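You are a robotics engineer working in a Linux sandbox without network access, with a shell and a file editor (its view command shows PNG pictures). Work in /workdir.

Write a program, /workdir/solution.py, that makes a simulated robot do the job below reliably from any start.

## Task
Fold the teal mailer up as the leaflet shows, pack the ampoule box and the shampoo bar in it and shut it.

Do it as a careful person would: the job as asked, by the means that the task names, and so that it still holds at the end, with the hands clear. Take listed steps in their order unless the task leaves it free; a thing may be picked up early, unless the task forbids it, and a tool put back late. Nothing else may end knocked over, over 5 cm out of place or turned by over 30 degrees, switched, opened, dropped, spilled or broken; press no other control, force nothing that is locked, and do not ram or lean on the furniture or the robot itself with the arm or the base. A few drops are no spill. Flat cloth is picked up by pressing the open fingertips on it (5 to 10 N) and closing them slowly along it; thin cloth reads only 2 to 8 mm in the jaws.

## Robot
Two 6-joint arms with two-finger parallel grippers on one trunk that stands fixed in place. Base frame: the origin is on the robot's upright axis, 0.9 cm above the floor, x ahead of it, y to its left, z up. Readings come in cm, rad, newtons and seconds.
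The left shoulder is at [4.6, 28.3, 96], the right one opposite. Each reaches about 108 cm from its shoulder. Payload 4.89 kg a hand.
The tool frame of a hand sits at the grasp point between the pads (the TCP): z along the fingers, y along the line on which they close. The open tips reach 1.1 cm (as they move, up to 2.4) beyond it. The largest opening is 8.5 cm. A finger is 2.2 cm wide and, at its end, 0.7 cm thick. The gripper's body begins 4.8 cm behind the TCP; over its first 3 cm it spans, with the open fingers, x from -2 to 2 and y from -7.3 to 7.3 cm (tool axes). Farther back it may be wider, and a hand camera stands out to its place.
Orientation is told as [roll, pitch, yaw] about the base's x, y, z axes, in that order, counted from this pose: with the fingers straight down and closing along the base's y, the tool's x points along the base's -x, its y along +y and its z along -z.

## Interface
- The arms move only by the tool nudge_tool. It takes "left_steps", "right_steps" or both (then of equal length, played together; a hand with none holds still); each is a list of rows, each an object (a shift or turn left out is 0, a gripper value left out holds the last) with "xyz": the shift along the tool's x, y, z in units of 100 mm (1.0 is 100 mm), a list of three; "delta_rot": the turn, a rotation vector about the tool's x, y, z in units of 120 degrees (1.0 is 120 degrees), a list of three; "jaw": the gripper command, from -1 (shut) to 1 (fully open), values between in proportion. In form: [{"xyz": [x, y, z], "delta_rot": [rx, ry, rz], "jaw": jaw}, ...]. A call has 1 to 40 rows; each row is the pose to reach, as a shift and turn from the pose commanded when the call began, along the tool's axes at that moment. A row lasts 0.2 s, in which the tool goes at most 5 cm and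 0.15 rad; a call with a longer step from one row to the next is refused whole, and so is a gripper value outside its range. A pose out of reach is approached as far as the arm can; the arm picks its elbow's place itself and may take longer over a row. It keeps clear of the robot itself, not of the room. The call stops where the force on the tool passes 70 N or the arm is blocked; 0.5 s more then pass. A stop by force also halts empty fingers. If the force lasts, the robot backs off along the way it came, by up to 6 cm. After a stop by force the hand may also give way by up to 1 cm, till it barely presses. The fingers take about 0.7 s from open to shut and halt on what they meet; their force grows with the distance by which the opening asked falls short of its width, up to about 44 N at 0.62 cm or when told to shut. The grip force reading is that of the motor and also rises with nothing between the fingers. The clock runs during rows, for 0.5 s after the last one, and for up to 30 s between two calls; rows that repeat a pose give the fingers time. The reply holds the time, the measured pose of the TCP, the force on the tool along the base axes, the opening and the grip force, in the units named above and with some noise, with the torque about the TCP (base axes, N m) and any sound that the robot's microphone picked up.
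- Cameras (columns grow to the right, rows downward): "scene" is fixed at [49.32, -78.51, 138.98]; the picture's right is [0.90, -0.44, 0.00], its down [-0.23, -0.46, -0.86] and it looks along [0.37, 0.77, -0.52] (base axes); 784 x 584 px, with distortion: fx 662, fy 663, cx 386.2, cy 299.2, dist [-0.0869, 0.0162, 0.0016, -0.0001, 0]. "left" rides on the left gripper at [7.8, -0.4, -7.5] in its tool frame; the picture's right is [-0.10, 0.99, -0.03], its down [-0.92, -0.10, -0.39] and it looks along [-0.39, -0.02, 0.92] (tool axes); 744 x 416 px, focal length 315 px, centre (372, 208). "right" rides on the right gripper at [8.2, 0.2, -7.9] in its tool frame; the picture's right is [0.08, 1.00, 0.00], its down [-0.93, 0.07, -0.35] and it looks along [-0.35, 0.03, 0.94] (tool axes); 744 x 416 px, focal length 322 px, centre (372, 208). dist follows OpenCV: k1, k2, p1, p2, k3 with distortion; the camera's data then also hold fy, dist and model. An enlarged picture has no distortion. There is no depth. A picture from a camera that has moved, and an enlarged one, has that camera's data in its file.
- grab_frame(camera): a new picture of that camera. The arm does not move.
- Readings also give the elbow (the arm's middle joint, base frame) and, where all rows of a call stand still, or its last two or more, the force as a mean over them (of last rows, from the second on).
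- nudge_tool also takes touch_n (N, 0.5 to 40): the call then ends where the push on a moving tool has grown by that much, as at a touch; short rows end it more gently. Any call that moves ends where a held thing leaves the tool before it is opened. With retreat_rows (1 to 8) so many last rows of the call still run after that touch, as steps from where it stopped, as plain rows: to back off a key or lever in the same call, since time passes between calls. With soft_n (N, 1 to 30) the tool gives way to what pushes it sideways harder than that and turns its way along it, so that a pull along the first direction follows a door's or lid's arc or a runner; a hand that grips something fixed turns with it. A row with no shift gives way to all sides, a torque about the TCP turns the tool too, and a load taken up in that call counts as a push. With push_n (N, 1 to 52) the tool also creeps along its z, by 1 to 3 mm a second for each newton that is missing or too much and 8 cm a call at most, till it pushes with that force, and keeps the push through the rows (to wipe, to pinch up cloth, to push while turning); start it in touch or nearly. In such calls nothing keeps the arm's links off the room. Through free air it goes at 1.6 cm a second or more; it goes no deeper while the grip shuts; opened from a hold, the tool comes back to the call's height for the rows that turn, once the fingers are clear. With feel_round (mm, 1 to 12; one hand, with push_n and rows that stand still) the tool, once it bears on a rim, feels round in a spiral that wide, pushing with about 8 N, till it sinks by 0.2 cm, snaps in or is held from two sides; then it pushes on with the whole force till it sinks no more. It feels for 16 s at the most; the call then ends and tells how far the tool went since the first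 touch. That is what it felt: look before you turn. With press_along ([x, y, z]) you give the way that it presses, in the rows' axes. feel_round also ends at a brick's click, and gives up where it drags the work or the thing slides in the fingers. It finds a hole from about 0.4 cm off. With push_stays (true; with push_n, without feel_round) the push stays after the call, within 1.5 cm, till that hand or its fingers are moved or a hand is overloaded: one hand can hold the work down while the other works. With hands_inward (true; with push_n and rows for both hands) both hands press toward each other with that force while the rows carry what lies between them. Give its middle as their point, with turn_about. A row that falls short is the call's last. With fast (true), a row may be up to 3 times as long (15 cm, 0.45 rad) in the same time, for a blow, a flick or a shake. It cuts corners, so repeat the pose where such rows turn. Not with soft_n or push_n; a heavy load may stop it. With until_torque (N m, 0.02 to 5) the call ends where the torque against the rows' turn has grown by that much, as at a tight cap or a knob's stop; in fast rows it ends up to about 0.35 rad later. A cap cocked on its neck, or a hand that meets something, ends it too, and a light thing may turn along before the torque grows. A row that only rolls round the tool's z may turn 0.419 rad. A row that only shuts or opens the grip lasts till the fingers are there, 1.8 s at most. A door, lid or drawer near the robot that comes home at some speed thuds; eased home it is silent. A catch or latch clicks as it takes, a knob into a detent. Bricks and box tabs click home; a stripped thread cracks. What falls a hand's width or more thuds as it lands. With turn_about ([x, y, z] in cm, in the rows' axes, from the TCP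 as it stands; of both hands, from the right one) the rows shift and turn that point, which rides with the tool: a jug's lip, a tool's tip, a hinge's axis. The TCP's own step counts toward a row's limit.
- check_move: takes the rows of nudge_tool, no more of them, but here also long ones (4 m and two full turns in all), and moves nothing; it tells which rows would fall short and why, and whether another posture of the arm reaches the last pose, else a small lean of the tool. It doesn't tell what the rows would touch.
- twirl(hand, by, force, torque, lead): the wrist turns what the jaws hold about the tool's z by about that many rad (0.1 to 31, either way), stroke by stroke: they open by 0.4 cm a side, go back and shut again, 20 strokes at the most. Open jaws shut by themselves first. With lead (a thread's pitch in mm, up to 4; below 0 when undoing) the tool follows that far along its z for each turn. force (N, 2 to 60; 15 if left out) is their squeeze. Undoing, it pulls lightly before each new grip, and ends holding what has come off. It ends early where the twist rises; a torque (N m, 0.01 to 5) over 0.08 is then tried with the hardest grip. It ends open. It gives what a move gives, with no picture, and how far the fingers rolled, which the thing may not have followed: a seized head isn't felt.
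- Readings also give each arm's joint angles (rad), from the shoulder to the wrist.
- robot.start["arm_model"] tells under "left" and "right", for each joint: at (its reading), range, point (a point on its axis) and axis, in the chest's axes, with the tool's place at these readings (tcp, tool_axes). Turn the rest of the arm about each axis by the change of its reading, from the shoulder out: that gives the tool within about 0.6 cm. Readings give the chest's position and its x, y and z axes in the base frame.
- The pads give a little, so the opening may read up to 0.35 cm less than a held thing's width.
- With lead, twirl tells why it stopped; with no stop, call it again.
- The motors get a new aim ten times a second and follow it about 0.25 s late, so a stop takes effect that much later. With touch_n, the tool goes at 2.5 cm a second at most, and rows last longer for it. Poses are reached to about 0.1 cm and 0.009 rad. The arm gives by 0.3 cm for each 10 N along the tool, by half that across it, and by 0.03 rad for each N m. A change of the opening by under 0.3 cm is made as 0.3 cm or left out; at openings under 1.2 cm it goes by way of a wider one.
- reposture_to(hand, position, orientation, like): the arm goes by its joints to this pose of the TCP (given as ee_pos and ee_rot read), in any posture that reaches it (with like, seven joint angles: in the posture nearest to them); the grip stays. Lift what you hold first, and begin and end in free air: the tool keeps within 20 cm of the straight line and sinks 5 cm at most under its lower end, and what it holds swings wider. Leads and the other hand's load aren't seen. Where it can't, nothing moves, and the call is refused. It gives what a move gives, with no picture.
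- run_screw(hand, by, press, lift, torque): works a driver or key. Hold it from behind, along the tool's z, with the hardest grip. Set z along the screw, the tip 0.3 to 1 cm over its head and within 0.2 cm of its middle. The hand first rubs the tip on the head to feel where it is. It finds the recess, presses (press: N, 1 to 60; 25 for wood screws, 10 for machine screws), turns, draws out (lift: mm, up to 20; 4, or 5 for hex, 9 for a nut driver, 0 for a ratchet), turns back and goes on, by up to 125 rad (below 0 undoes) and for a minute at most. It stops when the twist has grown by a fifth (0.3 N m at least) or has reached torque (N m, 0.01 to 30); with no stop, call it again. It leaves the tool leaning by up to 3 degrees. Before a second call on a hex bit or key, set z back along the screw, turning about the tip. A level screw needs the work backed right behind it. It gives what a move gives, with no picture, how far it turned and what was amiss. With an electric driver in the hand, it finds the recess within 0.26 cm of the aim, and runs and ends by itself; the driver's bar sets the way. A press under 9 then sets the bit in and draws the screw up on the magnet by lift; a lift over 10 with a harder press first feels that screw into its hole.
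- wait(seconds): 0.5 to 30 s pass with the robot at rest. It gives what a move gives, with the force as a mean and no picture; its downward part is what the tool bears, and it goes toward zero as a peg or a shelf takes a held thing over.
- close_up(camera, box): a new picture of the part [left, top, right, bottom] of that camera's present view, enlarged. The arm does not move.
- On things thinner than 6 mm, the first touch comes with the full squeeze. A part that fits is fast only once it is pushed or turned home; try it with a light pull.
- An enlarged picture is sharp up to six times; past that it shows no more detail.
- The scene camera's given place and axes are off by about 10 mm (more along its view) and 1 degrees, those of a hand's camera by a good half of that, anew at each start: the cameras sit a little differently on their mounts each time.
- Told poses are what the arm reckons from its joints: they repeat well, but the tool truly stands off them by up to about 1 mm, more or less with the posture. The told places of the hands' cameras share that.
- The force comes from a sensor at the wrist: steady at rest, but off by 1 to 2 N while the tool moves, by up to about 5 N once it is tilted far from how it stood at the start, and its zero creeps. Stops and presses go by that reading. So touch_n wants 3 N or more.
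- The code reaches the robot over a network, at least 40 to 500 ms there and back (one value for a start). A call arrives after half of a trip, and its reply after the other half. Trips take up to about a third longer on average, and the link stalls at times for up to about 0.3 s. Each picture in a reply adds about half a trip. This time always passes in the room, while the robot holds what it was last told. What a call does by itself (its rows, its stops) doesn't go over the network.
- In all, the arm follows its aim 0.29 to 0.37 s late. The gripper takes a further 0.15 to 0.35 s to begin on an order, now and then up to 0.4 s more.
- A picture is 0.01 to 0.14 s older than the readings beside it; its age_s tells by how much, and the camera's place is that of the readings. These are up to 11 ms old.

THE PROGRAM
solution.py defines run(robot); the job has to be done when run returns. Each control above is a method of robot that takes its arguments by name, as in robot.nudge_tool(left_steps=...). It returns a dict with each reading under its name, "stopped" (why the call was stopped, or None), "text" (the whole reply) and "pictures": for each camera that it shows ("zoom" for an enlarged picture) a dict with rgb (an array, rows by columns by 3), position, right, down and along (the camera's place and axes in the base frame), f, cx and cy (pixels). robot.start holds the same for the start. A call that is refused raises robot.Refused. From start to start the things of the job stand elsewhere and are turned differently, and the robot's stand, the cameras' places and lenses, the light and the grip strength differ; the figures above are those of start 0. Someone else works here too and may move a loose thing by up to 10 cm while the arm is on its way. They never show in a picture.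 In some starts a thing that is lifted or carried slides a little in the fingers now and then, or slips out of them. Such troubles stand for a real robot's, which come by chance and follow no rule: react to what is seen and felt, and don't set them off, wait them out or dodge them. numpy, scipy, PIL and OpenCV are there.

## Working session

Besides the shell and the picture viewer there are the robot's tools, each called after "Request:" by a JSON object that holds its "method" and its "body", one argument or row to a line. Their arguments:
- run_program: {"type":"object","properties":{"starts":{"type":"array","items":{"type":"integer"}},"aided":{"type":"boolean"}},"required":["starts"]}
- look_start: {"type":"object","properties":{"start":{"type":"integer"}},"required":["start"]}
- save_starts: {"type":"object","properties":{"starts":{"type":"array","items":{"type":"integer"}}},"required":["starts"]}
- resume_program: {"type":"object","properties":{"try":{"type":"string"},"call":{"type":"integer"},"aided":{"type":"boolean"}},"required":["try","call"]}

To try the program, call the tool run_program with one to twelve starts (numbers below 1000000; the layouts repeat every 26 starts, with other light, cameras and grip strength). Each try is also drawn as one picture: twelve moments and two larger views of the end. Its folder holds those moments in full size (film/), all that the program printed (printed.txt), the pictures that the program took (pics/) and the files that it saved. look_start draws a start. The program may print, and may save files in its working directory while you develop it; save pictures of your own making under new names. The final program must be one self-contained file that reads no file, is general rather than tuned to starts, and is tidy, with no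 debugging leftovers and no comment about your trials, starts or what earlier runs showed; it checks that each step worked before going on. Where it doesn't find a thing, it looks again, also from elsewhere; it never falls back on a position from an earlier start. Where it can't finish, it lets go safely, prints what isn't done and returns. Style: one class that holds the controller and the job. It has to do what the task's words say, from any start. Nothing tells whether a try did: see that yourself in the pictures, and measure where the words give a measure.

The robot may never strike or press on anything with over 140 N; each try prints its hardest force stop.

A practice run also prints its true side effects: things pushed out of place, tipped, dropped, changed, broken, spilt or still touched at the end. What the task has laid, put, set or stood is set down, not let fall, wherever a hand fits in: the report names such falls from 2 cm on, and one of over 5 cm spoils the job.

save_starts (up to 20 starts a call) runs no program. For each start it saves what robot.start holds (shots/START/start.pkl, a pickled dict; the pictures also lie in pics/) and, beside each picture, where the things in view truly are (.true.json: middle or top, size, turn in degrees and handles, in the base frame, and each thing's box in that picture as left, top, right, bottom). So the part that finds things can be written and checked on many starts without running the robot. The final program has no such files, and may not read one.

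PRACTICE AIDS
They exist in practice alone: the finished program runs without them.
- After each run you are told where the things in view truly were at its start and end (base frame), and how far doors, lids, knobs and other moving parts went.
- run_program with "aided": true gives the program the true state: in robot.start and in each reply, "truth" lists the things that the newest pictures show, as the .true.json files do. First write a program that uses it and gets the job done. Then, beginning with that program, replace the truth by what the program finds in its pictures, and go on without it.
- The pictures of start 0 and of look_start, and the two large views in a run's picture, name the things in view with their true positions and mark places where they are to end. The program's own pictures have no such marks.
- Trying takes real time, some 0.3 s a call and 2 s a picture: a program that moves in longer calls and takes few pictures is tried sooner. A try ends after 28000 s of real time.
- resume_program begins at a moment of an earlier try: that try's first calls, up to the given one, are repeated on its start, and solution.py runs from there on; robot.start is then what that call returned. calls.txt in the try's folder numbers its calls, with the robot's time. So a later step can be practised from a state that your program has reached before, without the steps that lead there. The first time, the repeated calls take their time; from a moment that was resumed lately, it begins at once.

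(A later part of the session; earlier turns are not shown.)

```bash
cd /workdir && cat src/b_vision.py src/c_motion.py
```

```text
# ---------------------------------------------------------------- pictures

def tint_of(rgb):
    """Green and blue against red, which shadows hardly change."""
    return np.log((rgb[..., 1:] + 4) / (rgb[..., :1] + 4))


def teal(tint):
    return np.minimum(tint[..., 0], 0.8 * tint[..., 1]) - 0.45


def green(tint):
    return np.minimum(tint[..., 0] - tint[..., 1], tint[..., 0]) - 0.4


def brown(tint):
    return np.minimum(-1.8 * tint[..., 1] - 0.45, 1 - 5 * tint[..., 0])


def bare_wood(view):
    """Where a view shows the bench; white paper has much the same tint, but is brighter."""
    alike = (np.abs(cv2.blur(view.tint, (3, 3))) < (0.06, 0.09)).all(axis=-1) & (view.hidden == 0)
    bright = view.rgb.sum(axis=-1)
    usual = np.median(bright[alike]) if alike.any() else 0
    return np.float32(cv2.medianBlur(np.uint8(alike & (bright < 1.3 * usual)), 5))


def told_frame(picture):
    return pose(picture["position"], np.column_stack([picture[key] for key in ("right", "down", "along")]))


def project(view, points, frame=None):
    frame = view.frame if frame is None else frame
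    local = (points - frame[:3, 3]) @ frame[:3, :3]
    depth = np.maximum(local[..., 2], 0.5)
    x, y = local[..., 0] / depth, local[..., 1] / depth
    if view.lens is not None:
        k1, k2, p1, p2, k3 = view.lens
        r2 = np.minimum(x * x + y * y, 1.5)
        gain = 1 + r2 * (k1 + r2 * (k2 + r2 * k3)) + 2 * (p1 * y + p2 * x)
        x, y = x * gain + p2 * r2, y * gain + p1 * r2
    return np.stack([x, y], axis=-1) * view.focal + view.centre


def on_level(view, pixel, level):
    """The point at this height that a pixel shows."""
    flat = (np.asarray(pixel, float) - view.centre) / view.focal
    if view.lens is not None:
        flat = cv2.undistortPoints(flat.reshape(1, 1, 2), np.eye(3), np.array(view.lens, float)).ravel()
    ray = view.frame[:3, :3] @ (*flat, 1)
    return view.frame[:3, 3] + ray * (level - view.frame[2, 3]) / min(ray[2], -0.01)


def sample(image, pixels, outside=0.0):
    pixels = np.clip(pixels, -9, 9999).astype(np.float32)
    values = cv2.remap(image, pixels.reshape(len(pixels), -1, 2), None, cv2.INTER_LINEAR, borderValue=(outside,) * 4)
    return values.reshape(pixels.shape[:-1] + image.shape[2:])


def paint(image, pixels, rim=0):
    """Fill the hull of the pixels, and so many more around it."""
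    hull = cv2.convexHull(np.int32(np.round(pixels)))
    cv2.fillConvexPoly(image, hull, 1)
    cv2.polylines(image, [hull], True, 1, 2 * rim + 1)


def ahead_of(view, polygon):
    """The part of a polygon that lies before the camera."""
    depth = (polygon - view.frame[:3, 3]) @ view.frame[:3, 2] - 1
    if (depth > 0).all():
        return polygon
    kept = []
    for p, q, a, b in zip(polygon, np.roll(polygon, -1, axis=0), depth, np.roll(depth, -1)):
        kept += [p] * int(a > 0) + ([p + (q - p) * a / (a - b)] if a * b < 0 else [])
    return np.array(kept)


def overlap(views, polygons):
    """How much teal the polygons cover in the views, less all else that they cover."""
    total = 0.0
    for view in views:
        covered = np.zeros(view.votes.shape, np.uint8)
        for polygon in polygons:
            polygon = ahead_of(view, polygon)
            if len(polygon):
                cv2.fillConvexPoly(covered, np.int32(project(view, polygon) * 8), 1, shift=4)
        scale = np.linalg.norm(polygons[0].mean(axis=0) - view.frame[:3, 3]) / view.focal[0]
        total += scale * cv2.mean(view.votes, covered)[0] * cv2.countNonZero(covered)
    return total


def climb(score, start, steps, rounds=3):
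    """A local best of a score, by ever shorter steps in each of its arguments."""
    best, value = np.array(start, float), score(start)
    for moves in (np.diag(steps) / 2 ** i for i in range(rounds)):
        better = True
        while better:
            better = False
            for move in np.vstack([moves, -moves]):
                while (tried := score(best + move)) > value:
                    best, value, better = best + move, tried, True
    return best, value


def blobs(mask, count):
    """The middles of the largest patches of a mask."""
    _, _, stats, middles = cv2.connectedComponentsWithStats(mask.astype(np.uint8))
    return [middles[i] for i in 1 + np.argsort(-stats[1:, 4])[:count] if stats[i, 4] > 40]


def edge_normals(view, points, along, outward):
    pixels = project(view, points)
    run = project(view, points + 0.05 * along) - pixels
    normals = run[:, ::-1] * (1, -1) / (np.linalg.norm(run, axis=1)[:, None] + 1e-9)
    sense = np.sign(((project(view, points + 0.05 * outward) - pixels) * normals).sum(axis=1))
    return pixels, normals * sense[:, None]


def find_edges(view, pixels, normals, colour, reach):
    """Search `reach` pixels along the normals for where a colour ends: the pixels, and which were found."""
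    span = int(reach.max()) + 5
    offsets = np.arange(-span, span + 1)
    line = pixels[:, None] + offsets[:, None] * normals[:, None]
    rgb, hidden = sample(view.rgb, line), sample(view.hidden, line, 1.0) > 0
    level = np.clip(colour(tint_of(rgb) - view.wood), -0.3, 0.3)
    inside, outside = (level[:, :-6] + level[:, 1:-5]) / 2, np.minimum(level[:, 4:-2], level[:, 5:-1])
    usable = (inside > 0) & (outside < 0) & ~hidden[:, :-6] & ~hidden[:, 6:]
    strength = usable * (inside - outside) * (1 - (offsets[3:-3] / (reach[:, None] + 2)) ** 2)
    rows, at = np.arange(len(pixels)), strength.argmax(axis=1)
    near = rgb[rows[:, None], at[:, None] + np.arange(7)]
    contrast = near[:, 0] - near[:, 5]
    share = np.einsum("nkc,nc->nk", near[:, :6] - near[:, 5:6], contrast) / ((contrast ** 2).sum(axis=1) + 1)[:, None]
    offset = offsets[at] - 0.5 + share.clip(0, 1).sum(axis=1)
    return pixels + offset[:, None] * normals, strength[rows, at] > 0.1


def rim_samples(panels, counts):
    """Points along the rims of all panels, flat: their panel's number, place, way along and way out."""
    rows = []
    for number, (*_, outline) in enumerate(panels.values()):
        for p, q, count in zip(outline, np.roll(outline, 1, axis=0), counts[number]):
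            along = unit(q - p)
            outward = np.array([along[1], -along[0], 0])
            outward *= np.sign(outward @ (p - outline.mean(axis=0)))
            rows += [(number, p + (i + 0.5) / count * (q - p), along, outward) for i in range(count)]
    return [np.array(column) for column in zip(*rows)]


def rim_counts(panels):
    return [np.int32(np.linalg.norm(outline - np.roll(outline, 1, axis=0), axis=1) / 0.6) for *_, outline in panels.values()]


def first_face(panels, poses, eye, targets):
    """For the ray to each target the number of the panel that it meets first; -1 for none or a cut edge."""
    nearest, met = np.full(len(targets), np.inf), np.full(len(targets), -1)
    for number, (name, (_, _, _, outline)) in enumerate(panels.items()):
        _, middles, _, normals = rim_samples({name: panels[name]}, [[1] * len(outline)])
        creases = [(crease, way) for other, (parent, crease, way, _) in panels.items() if parent and name in (other, parent)]
        covered = [any(abs((middle - crease) @ way) < 0.01 for crease, way in creases) for middle in middles] + [True] * 2
        middles, normals = np.vstack([middles, CARD / 2 * Z, -CARD / 2 * Z]), np.vstack([normals, Z, -Z])
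        origin = apply(np.linalg.inv(poses[name]), eye)
        rate = (targets - eye) @ poses[name][:3, :3] @ normals.T + 1e-12
        time = ((middles - origin) * normals).sum(axis=1) / rate
        entries = np.where(rate < 0, time, 0)
        entry = entries.max(axis=1)
        hit = (entry < np.where(rate > 0, time, np.inf).min(axis=1)) & (entry < nearest)
        nearest[hit], met[hit] = entry[hit], np.where(np.array(covered)[entries.argmax(axis=1)], number, -1)[hit]
    return met


def placed(poses, numbers, points, shift=1.0):
    """Flat points, or with no shift directions, each taken along by its own panel."""
    maps = np.array(list(poses.values()))[numbers]
    return np.einsum("nij,nj->ni", maps[:, :3, :3], points) + shift * maps[:, :3, 3]


def match_card(view, panels, poses, rims, reach):
    """Find the edges of teal that the card should show, up to `reach` cm from where they are expected."""
    eye = view.frame[:3, 3]
    numbers, flat, along, outward = rims
    middle, up = placed(poses, numbers, flat), placed(poses, numbers, 0 * flat + Z, 0)
    facing = ((eye - middle) * up).sum(axis=1) / np.linalg.norm(eye - middle, axis=1)
    faces = np.sign(facing)[:, None] * CARD / 2
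    points = middle + faces * up
    pixels, normals = edge_normals(view, points, placed(poses, numbers, along, 0), placed(poses, numbers, outward, 0))
    pixel_size = (points - eye) @ view.frame[:3, 2] / view.focal[0]
    across = normals @ view.frame[:3, :2].T * pixel_size[:, None]
    inner, outer = first_face(panels, poses, eye, np.vstack([points - 2 * across, points + 2 * across])).reshape(2, -1)
    shown = np.flatnonzero((inner == numbers) & (outer < 0) & (np.abs(facing) > 0.1) & (pixel_size > 0.01)
                           & (sample(view.hidden, pixels, 1.0) == 0))
    if not len(shown):
        return None
    found, good = find_edges(view, pixels[shown], normals[shown], teal, np.minimum(reach / pixel_size[shown], 40))
    kept = shown[good]
    return SimpleNamespace(view=view, index=kept, faces=faces[kept] * Z, pixels=found[good], normals=normals[kept],
                           pixel_size=pixel_size[kept], expected=numbers[shown])


def edge_misses(match, points, frame=None):
    """How far, in cm, the points lie off the edges that were found for them."""
    return ((project(match.view, points, frame) - match.pixels) * match.normals).sum(axis=1) * match.pixel_size


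def settle(misses, start, spread, tolerance):
    """The values, each within about its spread of zero, that make most of the misses small."""
    values = np.array(start, float)
    now = misses(values)
    slopes = np.column_stack([(misses(values + step) - now) / 1e-3 for step in 1e-3 * np.eye(len(values))])
    change = 0 * values
    for limit in tolerance * np.array([4, 2, 1, 1, 1]):
        weights = 1 / (1 + ((now + slopes @ change) / limit) ** 2) ** 2 / 0.2 ** 2
        stiffness = slopes.T * weights @ slopes + np.diag(1 / spread ** 2)
        change = -np.linalg.solve(stiffness, slopes.T @ (weights * now) + values / spread ** 2)
    return values + change, np.sqrt(np.diag(np.linalg.inv(stiffness)))


def small_pose(values):
    return pose(values[:3], Rotation.from_rotvec(np.radians(values[3:])).as_matrix())


def level_pose(x, y, z, heading):
    return pose((x, y, z), turn(Z, heading))


def dividing_line(cells, votes):
    """A frame on the line that has the best votes just beyond it, and the worst ones just before it."""
    def best_at(heading):
        bins = np.int32(2 * cells @ turn(Z, heading) @ X + 200)
        step = np.convolve(np.bincount(bins, votes), np.repeat([1, -1], 16), "same")
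        return step.max(), heading, (step.argmax() - 200) / 2

    _, heading, depth = max(map(best_at, np.arange(-45, 45, 0.5)))
    return level_pose(depth / cosd(heading), 0, cells[0, 2], heading)


def hull_points(heights):
    """Points on the outside of a height map. Views from aside make a wide, flat thing into a mound: those are levelled."""
    def within(mask, core, rim):
        return cv2.dilate(cv2.erode(np.uint8(mask), np.ones((core, core))), np.ones((rim, rim))) > 0

    taken = ~within(~within(heights > 0, 3, 3), 5, 5)
    heights = taken * np.where(within(taken, 7, 17) & ~within(heights > 20, 7, 13), LOW_THINGS, heights)
    levels = np.arange(heights.max() + 1)
    lowest = cv2.erode(heights, np.ones((3, 3)))
    return np.argwhere((lowest[..., None] <= levels) & (levels <= heights[..., None]) & taken[..., None])


class MailerJob:
    """The controller of both arms and the steps of the job."""

    def __init__(self, robot):
        self.robot = robot
        self.reading = robot.start
        chest = np.array(robot.start["chest position"])
        self.chain = {s: arm_chain(robot.start["arm_model"][HAND[s]], chest) for s in HAND}
        self.aim = {s: self.tool(s) for s in HAND}
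        self.rig = {s: np.linalg.inv(self.aim[s]) @ told_frame(robot.start["pictures"][HAND[s]]) for s in HAND}
        self.mount = {camera: np.eye(4) for camera in CAMERAS}
        self.wood = {camera: np.float32([-0.05, -0.2]) for camera in CAMERAS}
        self.size = np.array([19.0, 11.0, 7.0])
        self.panels = blank_panels(*self.size)
        self.bench = None
        self.base = None
        self.folds = {}
        self.clutter = np.zeros((0, 3))
        self.pressing = None
        self.loaded = None

    # ------------------------------------------------------------ readings

    def read(self, side, name):
        return np.array(self.reading[f"{HAND[side]}_{name}"], float)

    def tool(self, side):
        axes = Rotation.from_euler("xyz", self.read(side, "ee_rot")).as_matrix() @ FINGERS_DOWN
        return pose(self.read(side, "ee_pos"), axes)

    def joints(self, side):
        return np.delete(self.read(side, "joint angles"), 2)

    def opening(self, side):
        return float(np.clip(self.read(side, "opening"), 0, FULL_OPENING))

    def homeward(self, side, point):
        """The level way from a point to an arm's shoulder."""
        return unit((self.chain[side]["point"][0] - point) * (1, 1, 0))

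    def reaches(self, side, poses, spare=0.0):
        """Whether an arm can take all these poses, with some reach to spare."""
        return all(arm_inverse(self.chain[side], pose(-more * self.homeward(side, t[:3, 3])) @ t) is not None
                   for t in poses for more in {spare, 0.0})

    # ------------------------------------------------------------ motion

    def follow(self, side, poses, step=3.0, swing=8.0, opening=None, rest=0, **options):
        """Move through the poses in rows of at most `step` cm and `swing` degrees.

        Returns False where the move was stopped on the way.
        """
        path = [self.aim[side]]
        for goal in poses:
            last = path[-1]
            angle = np.degrees(np.linalg.norm(rotvec(last[:3, :3].T @ goal[:3, :3])))
            count = int(np.ceil(max(distance(goal, last) / step, angle / swing, 1e-6)))
            path += [blend(last, goal, (i + 1) / count) for i in range(count)]
        path = path[1:] + [path[-1]] * rest
        self.pressing = None if self.pressing == side else self.pressing
        for first in range(0, len(path), 40):
            part = path[first:first + 40]
            jaw = {} if opening is None else {"jaw": float(np.clip(2 * opening / FULL_OPENING - 1, -1, 1))}
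            rows = [{"xyz": (shift[:3, 3] / 10).tolist(), "delta_rot": (np.degrees(rotvec(shift[:3, :3])) / 120).tolist(), **jaw}
                    for shift in np.linalg.inv(self.aim[side]) @ np.array(part)]
            self.reading = self.robot.nudge_tool(**{HAND[side] + "_steps": rows}, **options)
            stopped = self.reading["stopped"]
            exact = not (stopped or "push_n" in options or "out of reach" in self.reading["text"])
            self.aim[side] = part[-1] if exact else self.tool(side)
            if stopped and "left the tool" in stopped and self.loaded != side:
                row = re.search(r"row (\d+)", stopped)
                done = first + (int(row.group(1)) if row else len(part)) - 1
                return self.follow(side, path[done:], step, swing, opening, **options)
            if stopped:
                return False
        return True

    def move(self, side, *poses, **options):
        if not self.follow(side, poses, **options) or distance(self.aim[side], poses[-1]) > 1:
            raise RuntimeError(f"the {HAND[side]} hand was stopped on its way")

    def work(self, side, *poses, **options):
        """Move through poses that are given in the mailer's frame."""
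        self.move(side, *self.base @ np.array(poses), **options)

    def shifted(self, side, shift):
        """A hand's pose, shifted along the mailer's axes."""
        return pose(self.base[:3, :3] @ shift) @ self.aim[side]

    def touch(self, side, shift, force=3.5):
        """Feel along the mailer's axes, and tell whether something was met."""
        return not self.follow(side, [self.shifted(side, shift)], step=0.07, touch_n=force)

    def grip(self, side, opening):
        self.follow(side, [], opening=opening, rest=1)
        return self.opening(side)

    def wait(self, seconds):
        self.reading = self.robot.wait(seconds=seconds)

    # ------------------------------------------------------------ ways through free air

    def obstacles(self, side):
        """Points on all that this hand has to keep clear of."""
        other = hand_points(self.aim[-side], self.opening(-side))
        return np.vstack([other, apply(self.base, self.card_points()), self.clutter])

    def clearance(self, tool, opening, points):
        near = points[np.linalg.norm(points - apply(tool, -12 * Z), axis=1) < 25]
        depth, _, height = hand_points(np.linalg.inv(self.bench) @ tool, opening).T
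        return min(np.maximum(height, -depth).min(), hand_gap(tool, opening, near).min(initial=9.0))

    def swing_path(self, side, start, goal):
        """Poses on a straight line, turning the way that the joints' ranges allow."""
        chain = self.chain[side]
        first, last = arm_inverse(chain, start), arm_inverse(chain, goal)
        if first is None or last is None:
            return None
        count = int(max(np.abs(last - first).max() / 0.2, distance(goal, start) / 3)) + 2
        path = [pose(blend(start, goal, share)[:3, 3], arm_forward(chain, first + share * (last - first))[0][:3, :3])
                for share in np.linspace(0, 1, count)[1:-1]]
        return path + [goal] if self.reaches(side, path) else None

    def ways_out(self, side, end, opening, points):
        """Free poses that a straight move links with this one, each with the room left on that move."""
        own = self.clearance(end, opening, points)
        ways = [(end, 0.0)]
        for way in (Z, -end[:3, 2], unit(side * self.base[:3, 1] + 0.3 * Z), unit(Z - self.base[:3, 0])):
            spare = 0.0
            for length in range(2, 29, 2):
                place = pose(length * way) @ end
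                if not self.reaches(side, [place]):
                    break
                room = self.clearance(place, opening, points)
                spare = min(spare, room - min(own - 0.3, ROOM))
                if length % 6 == 4 and room > min(own, ROOM):
                    ways.append((place, spare))
        return own, ways

    def travel(self, side, goal, opening=None):
        """Go through free air by the shortest way that keeps clear of things."""
        start, points = self.tool(side), self.obstacles(side)
        before = self.opening(side)
        after = before if opening is None else opening
        (room_first, firsts), (room_last, lasts) = (self.ways_out(side, start, before, points),
                                                    self.ways_out(side, goal, after, points))
        routes = sorted(itertools.product(firsts, lasts),
                        key=lambda route: path_length([start, route[0][0], route[1][0], goal]))
        best, best_spare = None, -np.inf
        for (first, spare_first), (last, spare_last) in routes:
            spare = min(spare_first, spare_last, -ROOM * (first is start and self.pressing == side))
            path = self.swing_path(side, first, last) if spare > best_spare else None
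            for tool in path or []:
                wanted = min(ROOM, room_first - 0.3 + 0.3 * path_length([start, tool]),
                             room_last - 0.3 + 0.3 * path_length([tool, goal]))
                spare = min(spare, self.clearance(tool, after, points) - wanted)
                if spare <= best_spare:
                    break
            if path and spare > best_spare:
                best, best_spare = (first, path), spare
            if best_spare >= 0:
                break
        if best is None or best_spare < -ROOM:
            raise RuntimeError(f"the {HAND[side]} hand has no free way to {np.round(goal[:3, 3])}")
        self.note("travel %.1f %.0f" % (best_spare, path_length([start, best[0], *best[1], goal]))) if best_spare < 0 else 0
        self.aim[side] = start
        if best[0] is not start:
            self.move(side, best[0], step=4.0)
        pause = [best[0]] * (5 if abs(after - before) > 1 else 0)
        self.move(side, *pause, *best[1], goal, step=4.5, swing=8.4, opening=opening)

    def approach(self, side, goal, opening=None):
        """Go to a pose in the mailer's frame, and follow the mailer if it has been moved meanwhile."""
        for _ in range(3):
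            self.travel(side, self.base @ goal, opening)
            self.look(side)
            if distance(self.aim[side], self.base @ goal) < 0.8:
                return
        raise RuntimeError("the mailer doesn't stay where it was seen")

    def step_back(self, side):
        """Take a hand to its own side of the mailer, from where its camera overlooks it."""
        length, _, height = self.size
        for toward in (side * Y, unit(side * Y - X)):
            goal = self.base @ pose((length / 2 + 14) * toward + (-3, 0, height + 10), leaning(toward, 22))
            if self.reaches(side, [goal]):
                break
        if distance(self.aim[side], goal) > 3:
            self.travel(side, goal)

    # ------------------------------------------------------------ the mailer's state

    def panel(self, name, folds=None):
        """Where a panel is in the mailer's frame, or where it would be with these folds."""
        return panel_poses(self.panels, np.eye(4), {**self.folds, **(folds or {})})[name]

    def card_points(self):
        poses = panel_poses(self.panels, np.eye(4), self.folds)
        return np.vstack([apply(poses[name], panel_points(outline, 0.9)) for name, (*_, outline) in self.panels.items()])

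    def depth(self, points):
        """How far behind the bench's front edge the points lie."""
        return (points - self.bench[:3, 3]) @ self.bench[:3, 0]
```

```bash
cd /workdir && cat src/d_sight.py src/dev.py x1.py build.py
```

```text
    # ------------------------------------------------------------ looking

    def view(self, camera, picture=None):
        """A camera's picture with its corrected place and with what the arms hide in it."""
        picture = picture or self.robot.grab_frame(camera=camera)["pictures"][camera]
        told = told_frame(picture)
        view = SimpleNamespace(camera=camera, told=told, frame=told @ self.mount[camera], lens=picture.get("dist"),
                               focal=np.array([picture["f"], picture.get("fy", picture["f"])]),
                               centre=np.array([picture["cx"], picture["cy"]]) - 0.5, wood=self.wood[camera],
                               rgb=cv2.GaussianBlur(np.float32(picture["rgb"]), (3, 3), 0.6))
        view.hidden = np.zeros(view.rgb.shape[:2], np.float32)
        for side in HAND:
            self.hide_arm(view, side)
        view.tint = tint_of(cv2.blur(view.rgb, (3, 3))) - view.wood
        view.votes = np.float32(np.clip(10 * teal(view.tint), -1, 1) * (1 - view.hidden))[::2, ::2].copy()
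        return view

    def hide_arm(self, view, side):
        eye, along, tool = view.frame[:3, 3], view.frame[:3, 2], self.tool(side)
        own = view.camera == HAND[side]
        for part in hand_parts(self.opening(side))[:14 if own else None]:
            points = apply(tool, part)
            points = points[(points - eye) @ along > 1]
            if len(points):
                paint(view.hidden, project(view, points), 8 if own else 4)
        joints = arm_forward(self.chain[side], self.joints(side))[1]
        for point in [] if own else between([*joints[1:5], joints[5] - 10 * tool[:3, 2], joints[5]], 8):
            depth = (point - eye) @ along
            if depth > 8:
                rim = point + 7 * np.c_[cosd(np.arange(0, 360, 30)), sind(np.arange(0, 360, 30))] @ tool_axes(point - eye, X).T[:2]
                paint(view.hidden, project(view, rim))

    def cover(self, views, base, folds=None):
        poses = panel_poses(self.panels, base, {**self.folds, **(folds or {})})
        return overlap(views, [apply(poses[name], outline) for name, (*_, outline) in self.panels.items()])

    def refine(self, views, folds=None, level=0.001, size=None, cameras=(), reaches=(2, 1.2, 0.6, 0.3, 0.3)):
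        """Fit the mailer to the edges in the views, and tell what share of its edges is where it should be:
        of all of them, and of those of the panel that fits worst.

        Its place is always fitted; `folds`, `level` and `size` tell how far those may be off, and
        the mounts of the `cameras` are corrected along with it.
        """
        folds = folds or {}
        base, lengths, angles, mount = self.base, self.size, dict(self.folds), dict(self.mount)
        spread = np.r_[3, 3, level, 15, list(folds.values()), [size] * 3 * bool(size), [0.7] * 6 * len(cameras)]
        counts, values, matches = rim_counts(self.panels), 0 * spread, []
        rims = functools.lru_cache(lambda lengths: rim_samples(blank_panels(*lengths), counts))

        def adopt(values):
            place, bends, growth, mounts = np.split(values, np.cumsum([4, len(folds), 3 * bool(size)]))
            self.base = base @ level_pose(*place)
            self.folds.update({name: angles.get(name, 0) + bend for name, bend in zip(folds, bends)})
            if size:
                self.size = lengths + growth
                self.panels = blank_panels(*self.size)
            self.mount.update({name: mount[name] @ small_pose(row) for name, row in zip(cameras, mounts.reshape(-1, 6))})
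            for view in views:
                view.frame = view.told @ self.mount[view.camera]
            return panel_poses(self.panels, self.base, self.folds)

        def misses(values):
            poses = adopt(values)
            numbers, flat = rims(tuple(self.size))[:2]
            return np.concatenate([edge_misses(m, placed(poses, numbers[m.index], flat[m.index] + m.faces)) for m in matches])

        for reach in reaches:
            poses = adopt(values)
            matches = [m for view in views if (m := match_card(view, self.panels, poses, rims(tuple(self.size)), reach))]
            if not matches:
                return 0.0, 0.0
            values, doubt = settle(misses, values, spread, reach / 2.5)
        self.doubt = dict(zip(["x", "y", "z", "heading", *folds], doubt))
        self.matches = matches
        numbers = np.concatenate([rims(tuple(self.size))[0][m.index] for m in matches])
        met = np.bincount(numbers, np.abs(misses(values)) < 0.18, len(self.panels))
        expected = sum(np.bincount(m.expected, minlength=len(self.panels)) for m in matches)
        return met.sum() / max(expected.sum(), 80), ((met + 8) / (expected + 8)).min()

    def search(self, views):
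        """Match the mailer's outline with the teal in the views, by its place and its folds."""
        def state(values):
            return self.base @ level_pose(*values[:2], 0, values[2]), dict(zip(self.folds, values[3:] + list(self.folds.values())))

        def score(values):
            return self.cover(views, *state(values)) - 0.15 * np.abs(values[3:]).sum()

        unbent = np.zeros(len(self.folds))
        places = [climb(lambda place: score(np.r_[place, unbent]), (x, y, 0), (3, 3, 12))
                  for x, y in ((0, 0), (7, 0), (-7, 0), (0, 7), (0, -7))]
        place, _ = max(places, key=lambda pair: pair[1])
        self.base, self.folds = state(climb(score, np.r_[place, unbent], np.r_[1, 1, 4, unbent + 40], 4)[0])

    def look(self, side, bent=None):
        """Measure the mailer's place and folds; `bent` holds a guess for each crease that was just worked.

        If the cameras can't make it out, this hand looks from elsewhere.
        """
        bent = bent or {}
        base, folds = self.base, {**self.folds, **bent}
        for around in (None, 0, 60 * side):
            if around is not None:
                self.aim_camera(side, apply(base, 4 * Z), 38, around)
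            views, fits = [self.view(camera) for camera in CAMERAS], []
            for doubt in (3, 10):
                self.base, self.folds = base, dict(folds)
                if fits:
                    self.search(views)
                share, worst = self.refine(views, {name: 25 if name in bent else doubt for name in folds})
                self.note("look %.2f %.2f" % (share, worst))
                if share > 0.7 and worst > 0.45:
                    return
                fits.append((share - 0.03 * len(fits), self.base, self.folds))
            share, self.base, self.folds = max(fits, key=lambda fit: fit[0])
            if share > 0.55:
                return
            self.base, self.folds = base, dict(folds)
        raise RuntimeError("the mailer can't be made out")

    def find_blank(self, views):
        """Search the views for the flat blank, knowing nothing of its place."""
        def cover(place):
            return self.cover(views, level_pose(*place))

        spots = [on_level(view, 2 * pixel, level) for view in views for pixel in blobs(view.votes > 0, 2)
                 for level in range(55, 96, 8)]
        found = [climb(cover, max((np.r_[spot - 6 * turn(Z, heading) @ X, heading] for spot in spots), key=cover), (4, 4, 2, 10), 4)
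                 for heading in range(0, 360, 20) if spots]
        size, mount = self.size, self.mount
        for place, _ in sorted(found, key=lambda pair: -pair[1])[:4]:
            self.base, self.mount = level_pose(*place), dict(mount)
            if self.refine(views, level=3, size=1, cameras=CAMERAS, reaches=(3, 2, 1.2, 0.6, 0.3))[0] > 0.65:
                return True
            self.size, self.panels, self.mount = size, blank_panels(*size), mount
        return False

    def under_blank(self, points):
        return first_face(self.panels, panel_poses(self.panels, self.base, {}), apply(self.base, 900 * Z), points) >= 0

    def learn_wood(self, views):
        """Take each camera's colour cast from the bench around the flat blank."""
        _, flat, _, outward = rim_samples(self.panels, rim_counts(self.panels))
        around = apply(self.base, (flat + 1.5 * outward)[flat[:, 0] > 0])
        around = around[~self.under_blank(around)]
        for camera in CAMERAS:
            tints = [sample(view.tint, pixels)[sample(view.hidden, pixels, 1.0) == 0] + view.wood
                     for view in views if view.camera == camera for pixels in [project(view, around)]]
            if sum(map(len, tints)) > 40:
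                self.wood[camera] = np.median(np.vstack(tints), axis=0)
        for view in views:
            view.tint, view.wood = view.tint + view.wood - self.wood[view.camera], self.wood[view.camera]

    def map_bench(self, views):
        """Find the bench's front edge, and how high things may stand wherever no view shows bare wood."""
        grid = np.mgrid[-40:45, -75:50]
        cells = np.c_[grid.reshape(2, -1).T, np.zeros(grid[0].size)] + apply(self.base, -CARD / 2 * Z)
        beside = ~self.under_blank(cells)
        woods = [bare_wood(view) for view in views]

        def count(images, points):
            return sum(sample(image, project(view, points)) for view, image in zip(views, images))

        seen = count([1 - view.hidden for view in views], cells)
        self.bench = dividing_line(cells[beside], ((count(woods, cells) - 0.6 * seen) / np.maximum(seen, 2))[beside])
        for (view, wood), (*_, outline) in itertools.product(zip(views, woods), self.panels.values()):
            corners = ahead_of(view, apply(self.base, outline))
            if len(corners):
                paint(wood, project(view, corners), 5)
        taken = beside & (self.depth(cells) > 2) & (seen > 0.5) & (count(woods, cells) < 0.51 * seen)
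        solid = np.cumprod([taken] + [count(woods, cells + height * Z) < 0.5 for height in range(1, 25)], axis=0)
        self.clutter = hull_points(np.uint8(solid.sum(axis=0)).reshape(grid.shape[1:])) + cells[0]

    def aim_camera(self, side, target, range_, around=0):
        """Aim a hand's camera at a point, from the arm's side turned by `around`."""
        homeward = self.homeward(side, target)
        for lean in range(0, 60, 10):
            axes = tool_axes(-cosd(lean) * Z - sind(lean) * homeward, turn(Z, around) @ homeward)
            goal = pose(target - axes @ apply(self.rig[side], (0, -0.15 * range_, range_)), axes)
            if self.reaches(side, [goal], 2) and self.clearance(goal, FULL_OPENING, self.obstacles(side)) > ROOM:
                return self.travel(side, goal, opening=FULL_OPENING)

    def view_from(self, side, target, range_, around=0):
        self.aim_camera(side, target, range_, around)
        return self.view(HAND[side])

    def park(self, side):
        """Take a hand well to its own side of the mailer."""
        across = side * max(side * self.base[1, 3] + 40, 25)
        self.travel(side, pose((50, across, self.base[2, 3] + 24), FINGERS_DOWN))

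    def assume_level(self):
        """Until the bench is mapped, take it to reach everywhere at the blank's height."""
        self.bench = pose((self.base[2, 3] - CARD / 2) * Z)

    def feel_level(self):
        """Touch the flat blank to learn the height of the bench."""
        above = tip_pose(apply(self.base, (0, 3, 1.2)), FINGERS_DOWN)
        self.travel(LEFT, pose(3 * Z) @ above, opening=0.0)
        self.move(LEFT, above, step=1.0)
        if not self.touch(LEFT, -3 * Z):
            raise RuntimeError("the blank wasn't felt where it was seen")
        self.base[2, 3] = self.aim[LEFT][2, 3] - TIP + TOUCH_OVERRUN - CARD / 2
        self.move(LEFT, self.shifted(LEFT, 8 * Z))

    def survey(self, attempt):
        """Find and measure the blank, calibrate the cameras on it and map the bench."""
        first = [self.view(camera) for camera in CAMERAS]
        if not self.find_blank(first):
            raise RuntimeError("the flat mailer isn't in sight")
        self.assume_level()
        middle = apply(self.base, 4 * X)
        self.park(RIGHT)
        views = [self.view_from(LEFT, middle, *place) for place in ((36, -75), (42, 0), (28, 75))]
        self.refine(views, level=2, size=0.5, cameras=["left"])
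        self.assume_level()
        self.feel_level()
        views.append(self.view("left"))
        self.park(LEFT)
        views.append(self.view("scene"))
        views += [self.view_from(RIGHT, middle, *place) for place in ((36, 75), (42, 0), (28, -75))]
        share, _ = self.refine(views, size=0.5, cameras=CAMERAS, reaches=(3, 2, 1.2, 0.6, 0.3, 0.2))
        self.note("calibrated %.2f" % share)
        views += [self.view_from(RIGHT, middle - 36 * Y, 36, 0), self.view("scene")]
        self.learn_wood(views)
        self.map_bench(views)
        return share > 0.65

# ======================= development harness
import pickle, time, base64, copy, traceback
_log=open('log.txt','w'); _looks=open('looks.pkl','wb')
def log(*a): print(*a,file=_log,flush=True)
NAMES={'front wall':'front','back wall':'back','lid':'lid','tuck flap':'flap'}
for _s,_n in HAND.items():
    for _a,_b in (('front ear','front ear'),('back ear','back ear'),('outer wall','outer'),('wall top','top'),('inner wall','inner'),('lid wing','wing')):
        NAMES[f'{_n} {_a}']=(_b,_s)
def short(k): return k if isinstance(k,str) else ('L' if k[1]>0 else 'R')+''.join(w[0] for w in k[0].split())
class Spy:
    def __init__(s,r):
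        s.r=r; s.Refused=r.Refused; s.start=dict(r.start); s.T={}; s.fresh=[]; s.up(r.start)
    def up(s,r):
        if 'truth' in r:
            s.fresh=[t['name'].replace('teal mailer ','') for t in r['truth']]
            for n,t in zip(s.fresh,r['truth']): s.T[n]=t
    def __getattr__(s,name):
        def f(**kw):
            r=getattr(s.r,name)(**kw); s.up(r)
            if name=='grab_frame':
                c=kw['camera']; j=s.job
                pickle.dump(dict(camera=c,picture={k:v for k,v in r['pictures'][c].items() if k!='rgb'},reading={k:v for k,v in j.reading.items() if k not in('pictures','text','truth','arm_model')},
                                 T={n:s.T[n] for n in s.fresh},state=j.state()),_looks); _looks.flush(); j.npic+=1
            if name in('nudge_tool','reposture_to','wait'):
                extra=[l[:150] for l in r['text'].split('\n') if not l.startswith(('time','left_','right_','chest','left joints','right joints')) and 'changed by as much' not in l and ('left the tool' not in l or s.job.loaded)]
                if extra: log('  NOTE',r['time'],extra)
            return r
        return f
class Dev(MailerJob):
    def __init__(s,robot,state=None):
        spy=Spy(robot); spy.job=s
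        st=pickle.loads(base64.b64decode(state)) if state else {}
        if st:
            spy.T={**st.pop('_T'),**spy.T}; s.robot=spy; s.reading=spy.start; s.__dict__.update(st); s.panels=blank_panels(*s.size)
        else: super().__init__(spy); s.scam={k:v for k,v in robot.start['pictures']['scene'].items() if k!='rgb'}
        s.npic=0; s.shown={}
    def state(s): return {k:v for k,v in s.__dict__.items() if k not in('robot','reading','panels','matches','views')}
    def mark(s,name):
        s.reading=s.robot.wait(seconds=.5)
        pickle.dump({**s.state(),'_T':s.robot.T},open(f'mark_{name}.pkl','wb')); log('MARK',name,s.reading['time'])
    def shot(s,size=42,at=None):
        cam=s.scam; P=s.base[:3,3]+[0,0,6] if at is None else at
        d=P-cam['position']; z=d@cam['along']; u=cam['cx']+cam['f']*(d@cam['right'])/z; v=cam['cy']+cam['f']*(d@cam['down'])/z; k=cam['f']*size/z/2
        u=np.clip(u,k,784-k); v=np.clip(v,.75*k,584-.75*k)
        s.robot.close_up(camera='scene',box=[int(max(0,u-k)),int(max(0,v-.75*k)),int(min(784,u+k)),int(min(584,v+.75*k))])
    def note(s,tag,pic=0):
        if pic: s.shot()
        T=s.robot.T; r=s.reading; txt=f"{r['time']:.0f} #{s.npic} {tag} "+' '.join(f"{h[0].upper()}{np.round(r[h+'_force']).astype(int).tolist()}o{r[h+'_opening']:.1f}".replace(' ','') for h in('left','right') if np.linalg.norm(r[h+'_force'])>3.5)
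        if 'teal mailer' in T:
            m=T['teal mailer']; e=-apply(np.linalg.inv(s.base),m['centre']); h=(np.degrees(np.arctan2(s.base[1,0],s.base[0,0]))-m['yaw']-90+180)%360-180
            txt+=f" |{'' if 'teal mailer' in s.robot.fresh else '~'} e({e[0]:.2f},{e[1]:.2f},{e[2]:.2f},{h:.1f})"+(f" tilt{m['tilt']}" if m['tilt'] else '')
            for n,k in NAMES.items():
                if n in s.robot.fresh:
                    v=(T[n]['now'],s.folds.get(k,0)); o=s.shown.get(n,(0,0))
                    if max(abs(v[0]-o[0]),abs(v[1]-o[1]))>1.4: txt+=f" {short(k)}={v[0]:.0f}"+(f"({v[1]:.0f})" if abs(v[1]-o[1])>.01 else ''); s.shown[n]=v
        log(txt)
    def do(s,step,*a,tries=2):
        for k in range(tries):
            try:
                ok=step(*a,k); s.note(f'== {step.__name__}{a} {k} {ok}')
                if ok: return
            except (RuntimeError,s.robot.Refused) as e:
                s.note(f'== {step.__name__}{a} {k} EXC {e} '+'<'.join(f'{f.name}' for f in traceback.extract_tb(e.__traceback__)[:0:-1]),1); break
        print('FAILED',step.__name__,a); raise Stop
class Stop(Exception): pass
def run(robot):
    try: main(Dev(robot,STATE))
    except Stop: pass
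def main(j):
    S=[('survey',[(j.survey,)]),('handle',[(j.raise_handle,)]),('front',[(j.raise_front,)]),('back',[(j.raise_back,)]),
       ('ears',[(j.turn_ear,w,s) for s in (LEFT,RIGHT) for w in ('back','front')]),('square',[(j.square_wall,w,RIGHT) for w in ('front','back')]),
       ('rside',[(j.fold_side,RIGHT)]),('lside',[(j.fold_side,LEFT)]),('wings',[(j.fold_wing,LEFT),(j.fold_wing,RIGHT)]),('flap',[(j.crease_flap,LEFT)]),
       *([('ampoule',[(j.pack,'ampoule box')]),('shampoo',[(j.pack,'shampoo bar')])] if hasattr(j,'pack') else []),('shut',[(j.shut_lid,LEFT)])]
    names=[n for n,_ in S]
    for n,steps in S[names.index(j.stage)+1 if hasattr(j,'stage') else 0:]:
        for st in steps: j.do(*st)
        if n=='survey' and j.robot.T: log(j.size,j.robot.T['teal mailer']['size'])
        j.stage=n; j.mark(n)
import sys,glob,base64,re,os
parts=sorted(glob.glob('src/?_*.py'))
src=''.join(open(p).read() for p in parts)
a=sys.argv[1:]
if a and a[0]=='final':
    src=re.sub(r'\n *self\.(note|mark|shot)\(.*','',src)
else:
    state=None
    if len(a)>1:
        d=glob.glob(f'runs/{int(a[1]):03d}_*')[0] if a[1].isdigit() else 'runs/'+a[1]
        state=base64.b64encode(open(f'{d}/mark_{a[2]}.pkl','rb').read()).decode()
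        t=[l.split()[2] for l in open(d+'/log.txt') if l.startswith('MARK '+a[2]+' ')][-1]
        print(d,[l.strip() for l in open(d+'/calls.txt') if l.split()[1]==t and 'wait' in l])
    src+=open('src/dev.py').read()+f'\nSTATE={state!r}\n'+open(a[0]).read()
compile(src,'s','exec'); open('solution.py','w').write(src)
```

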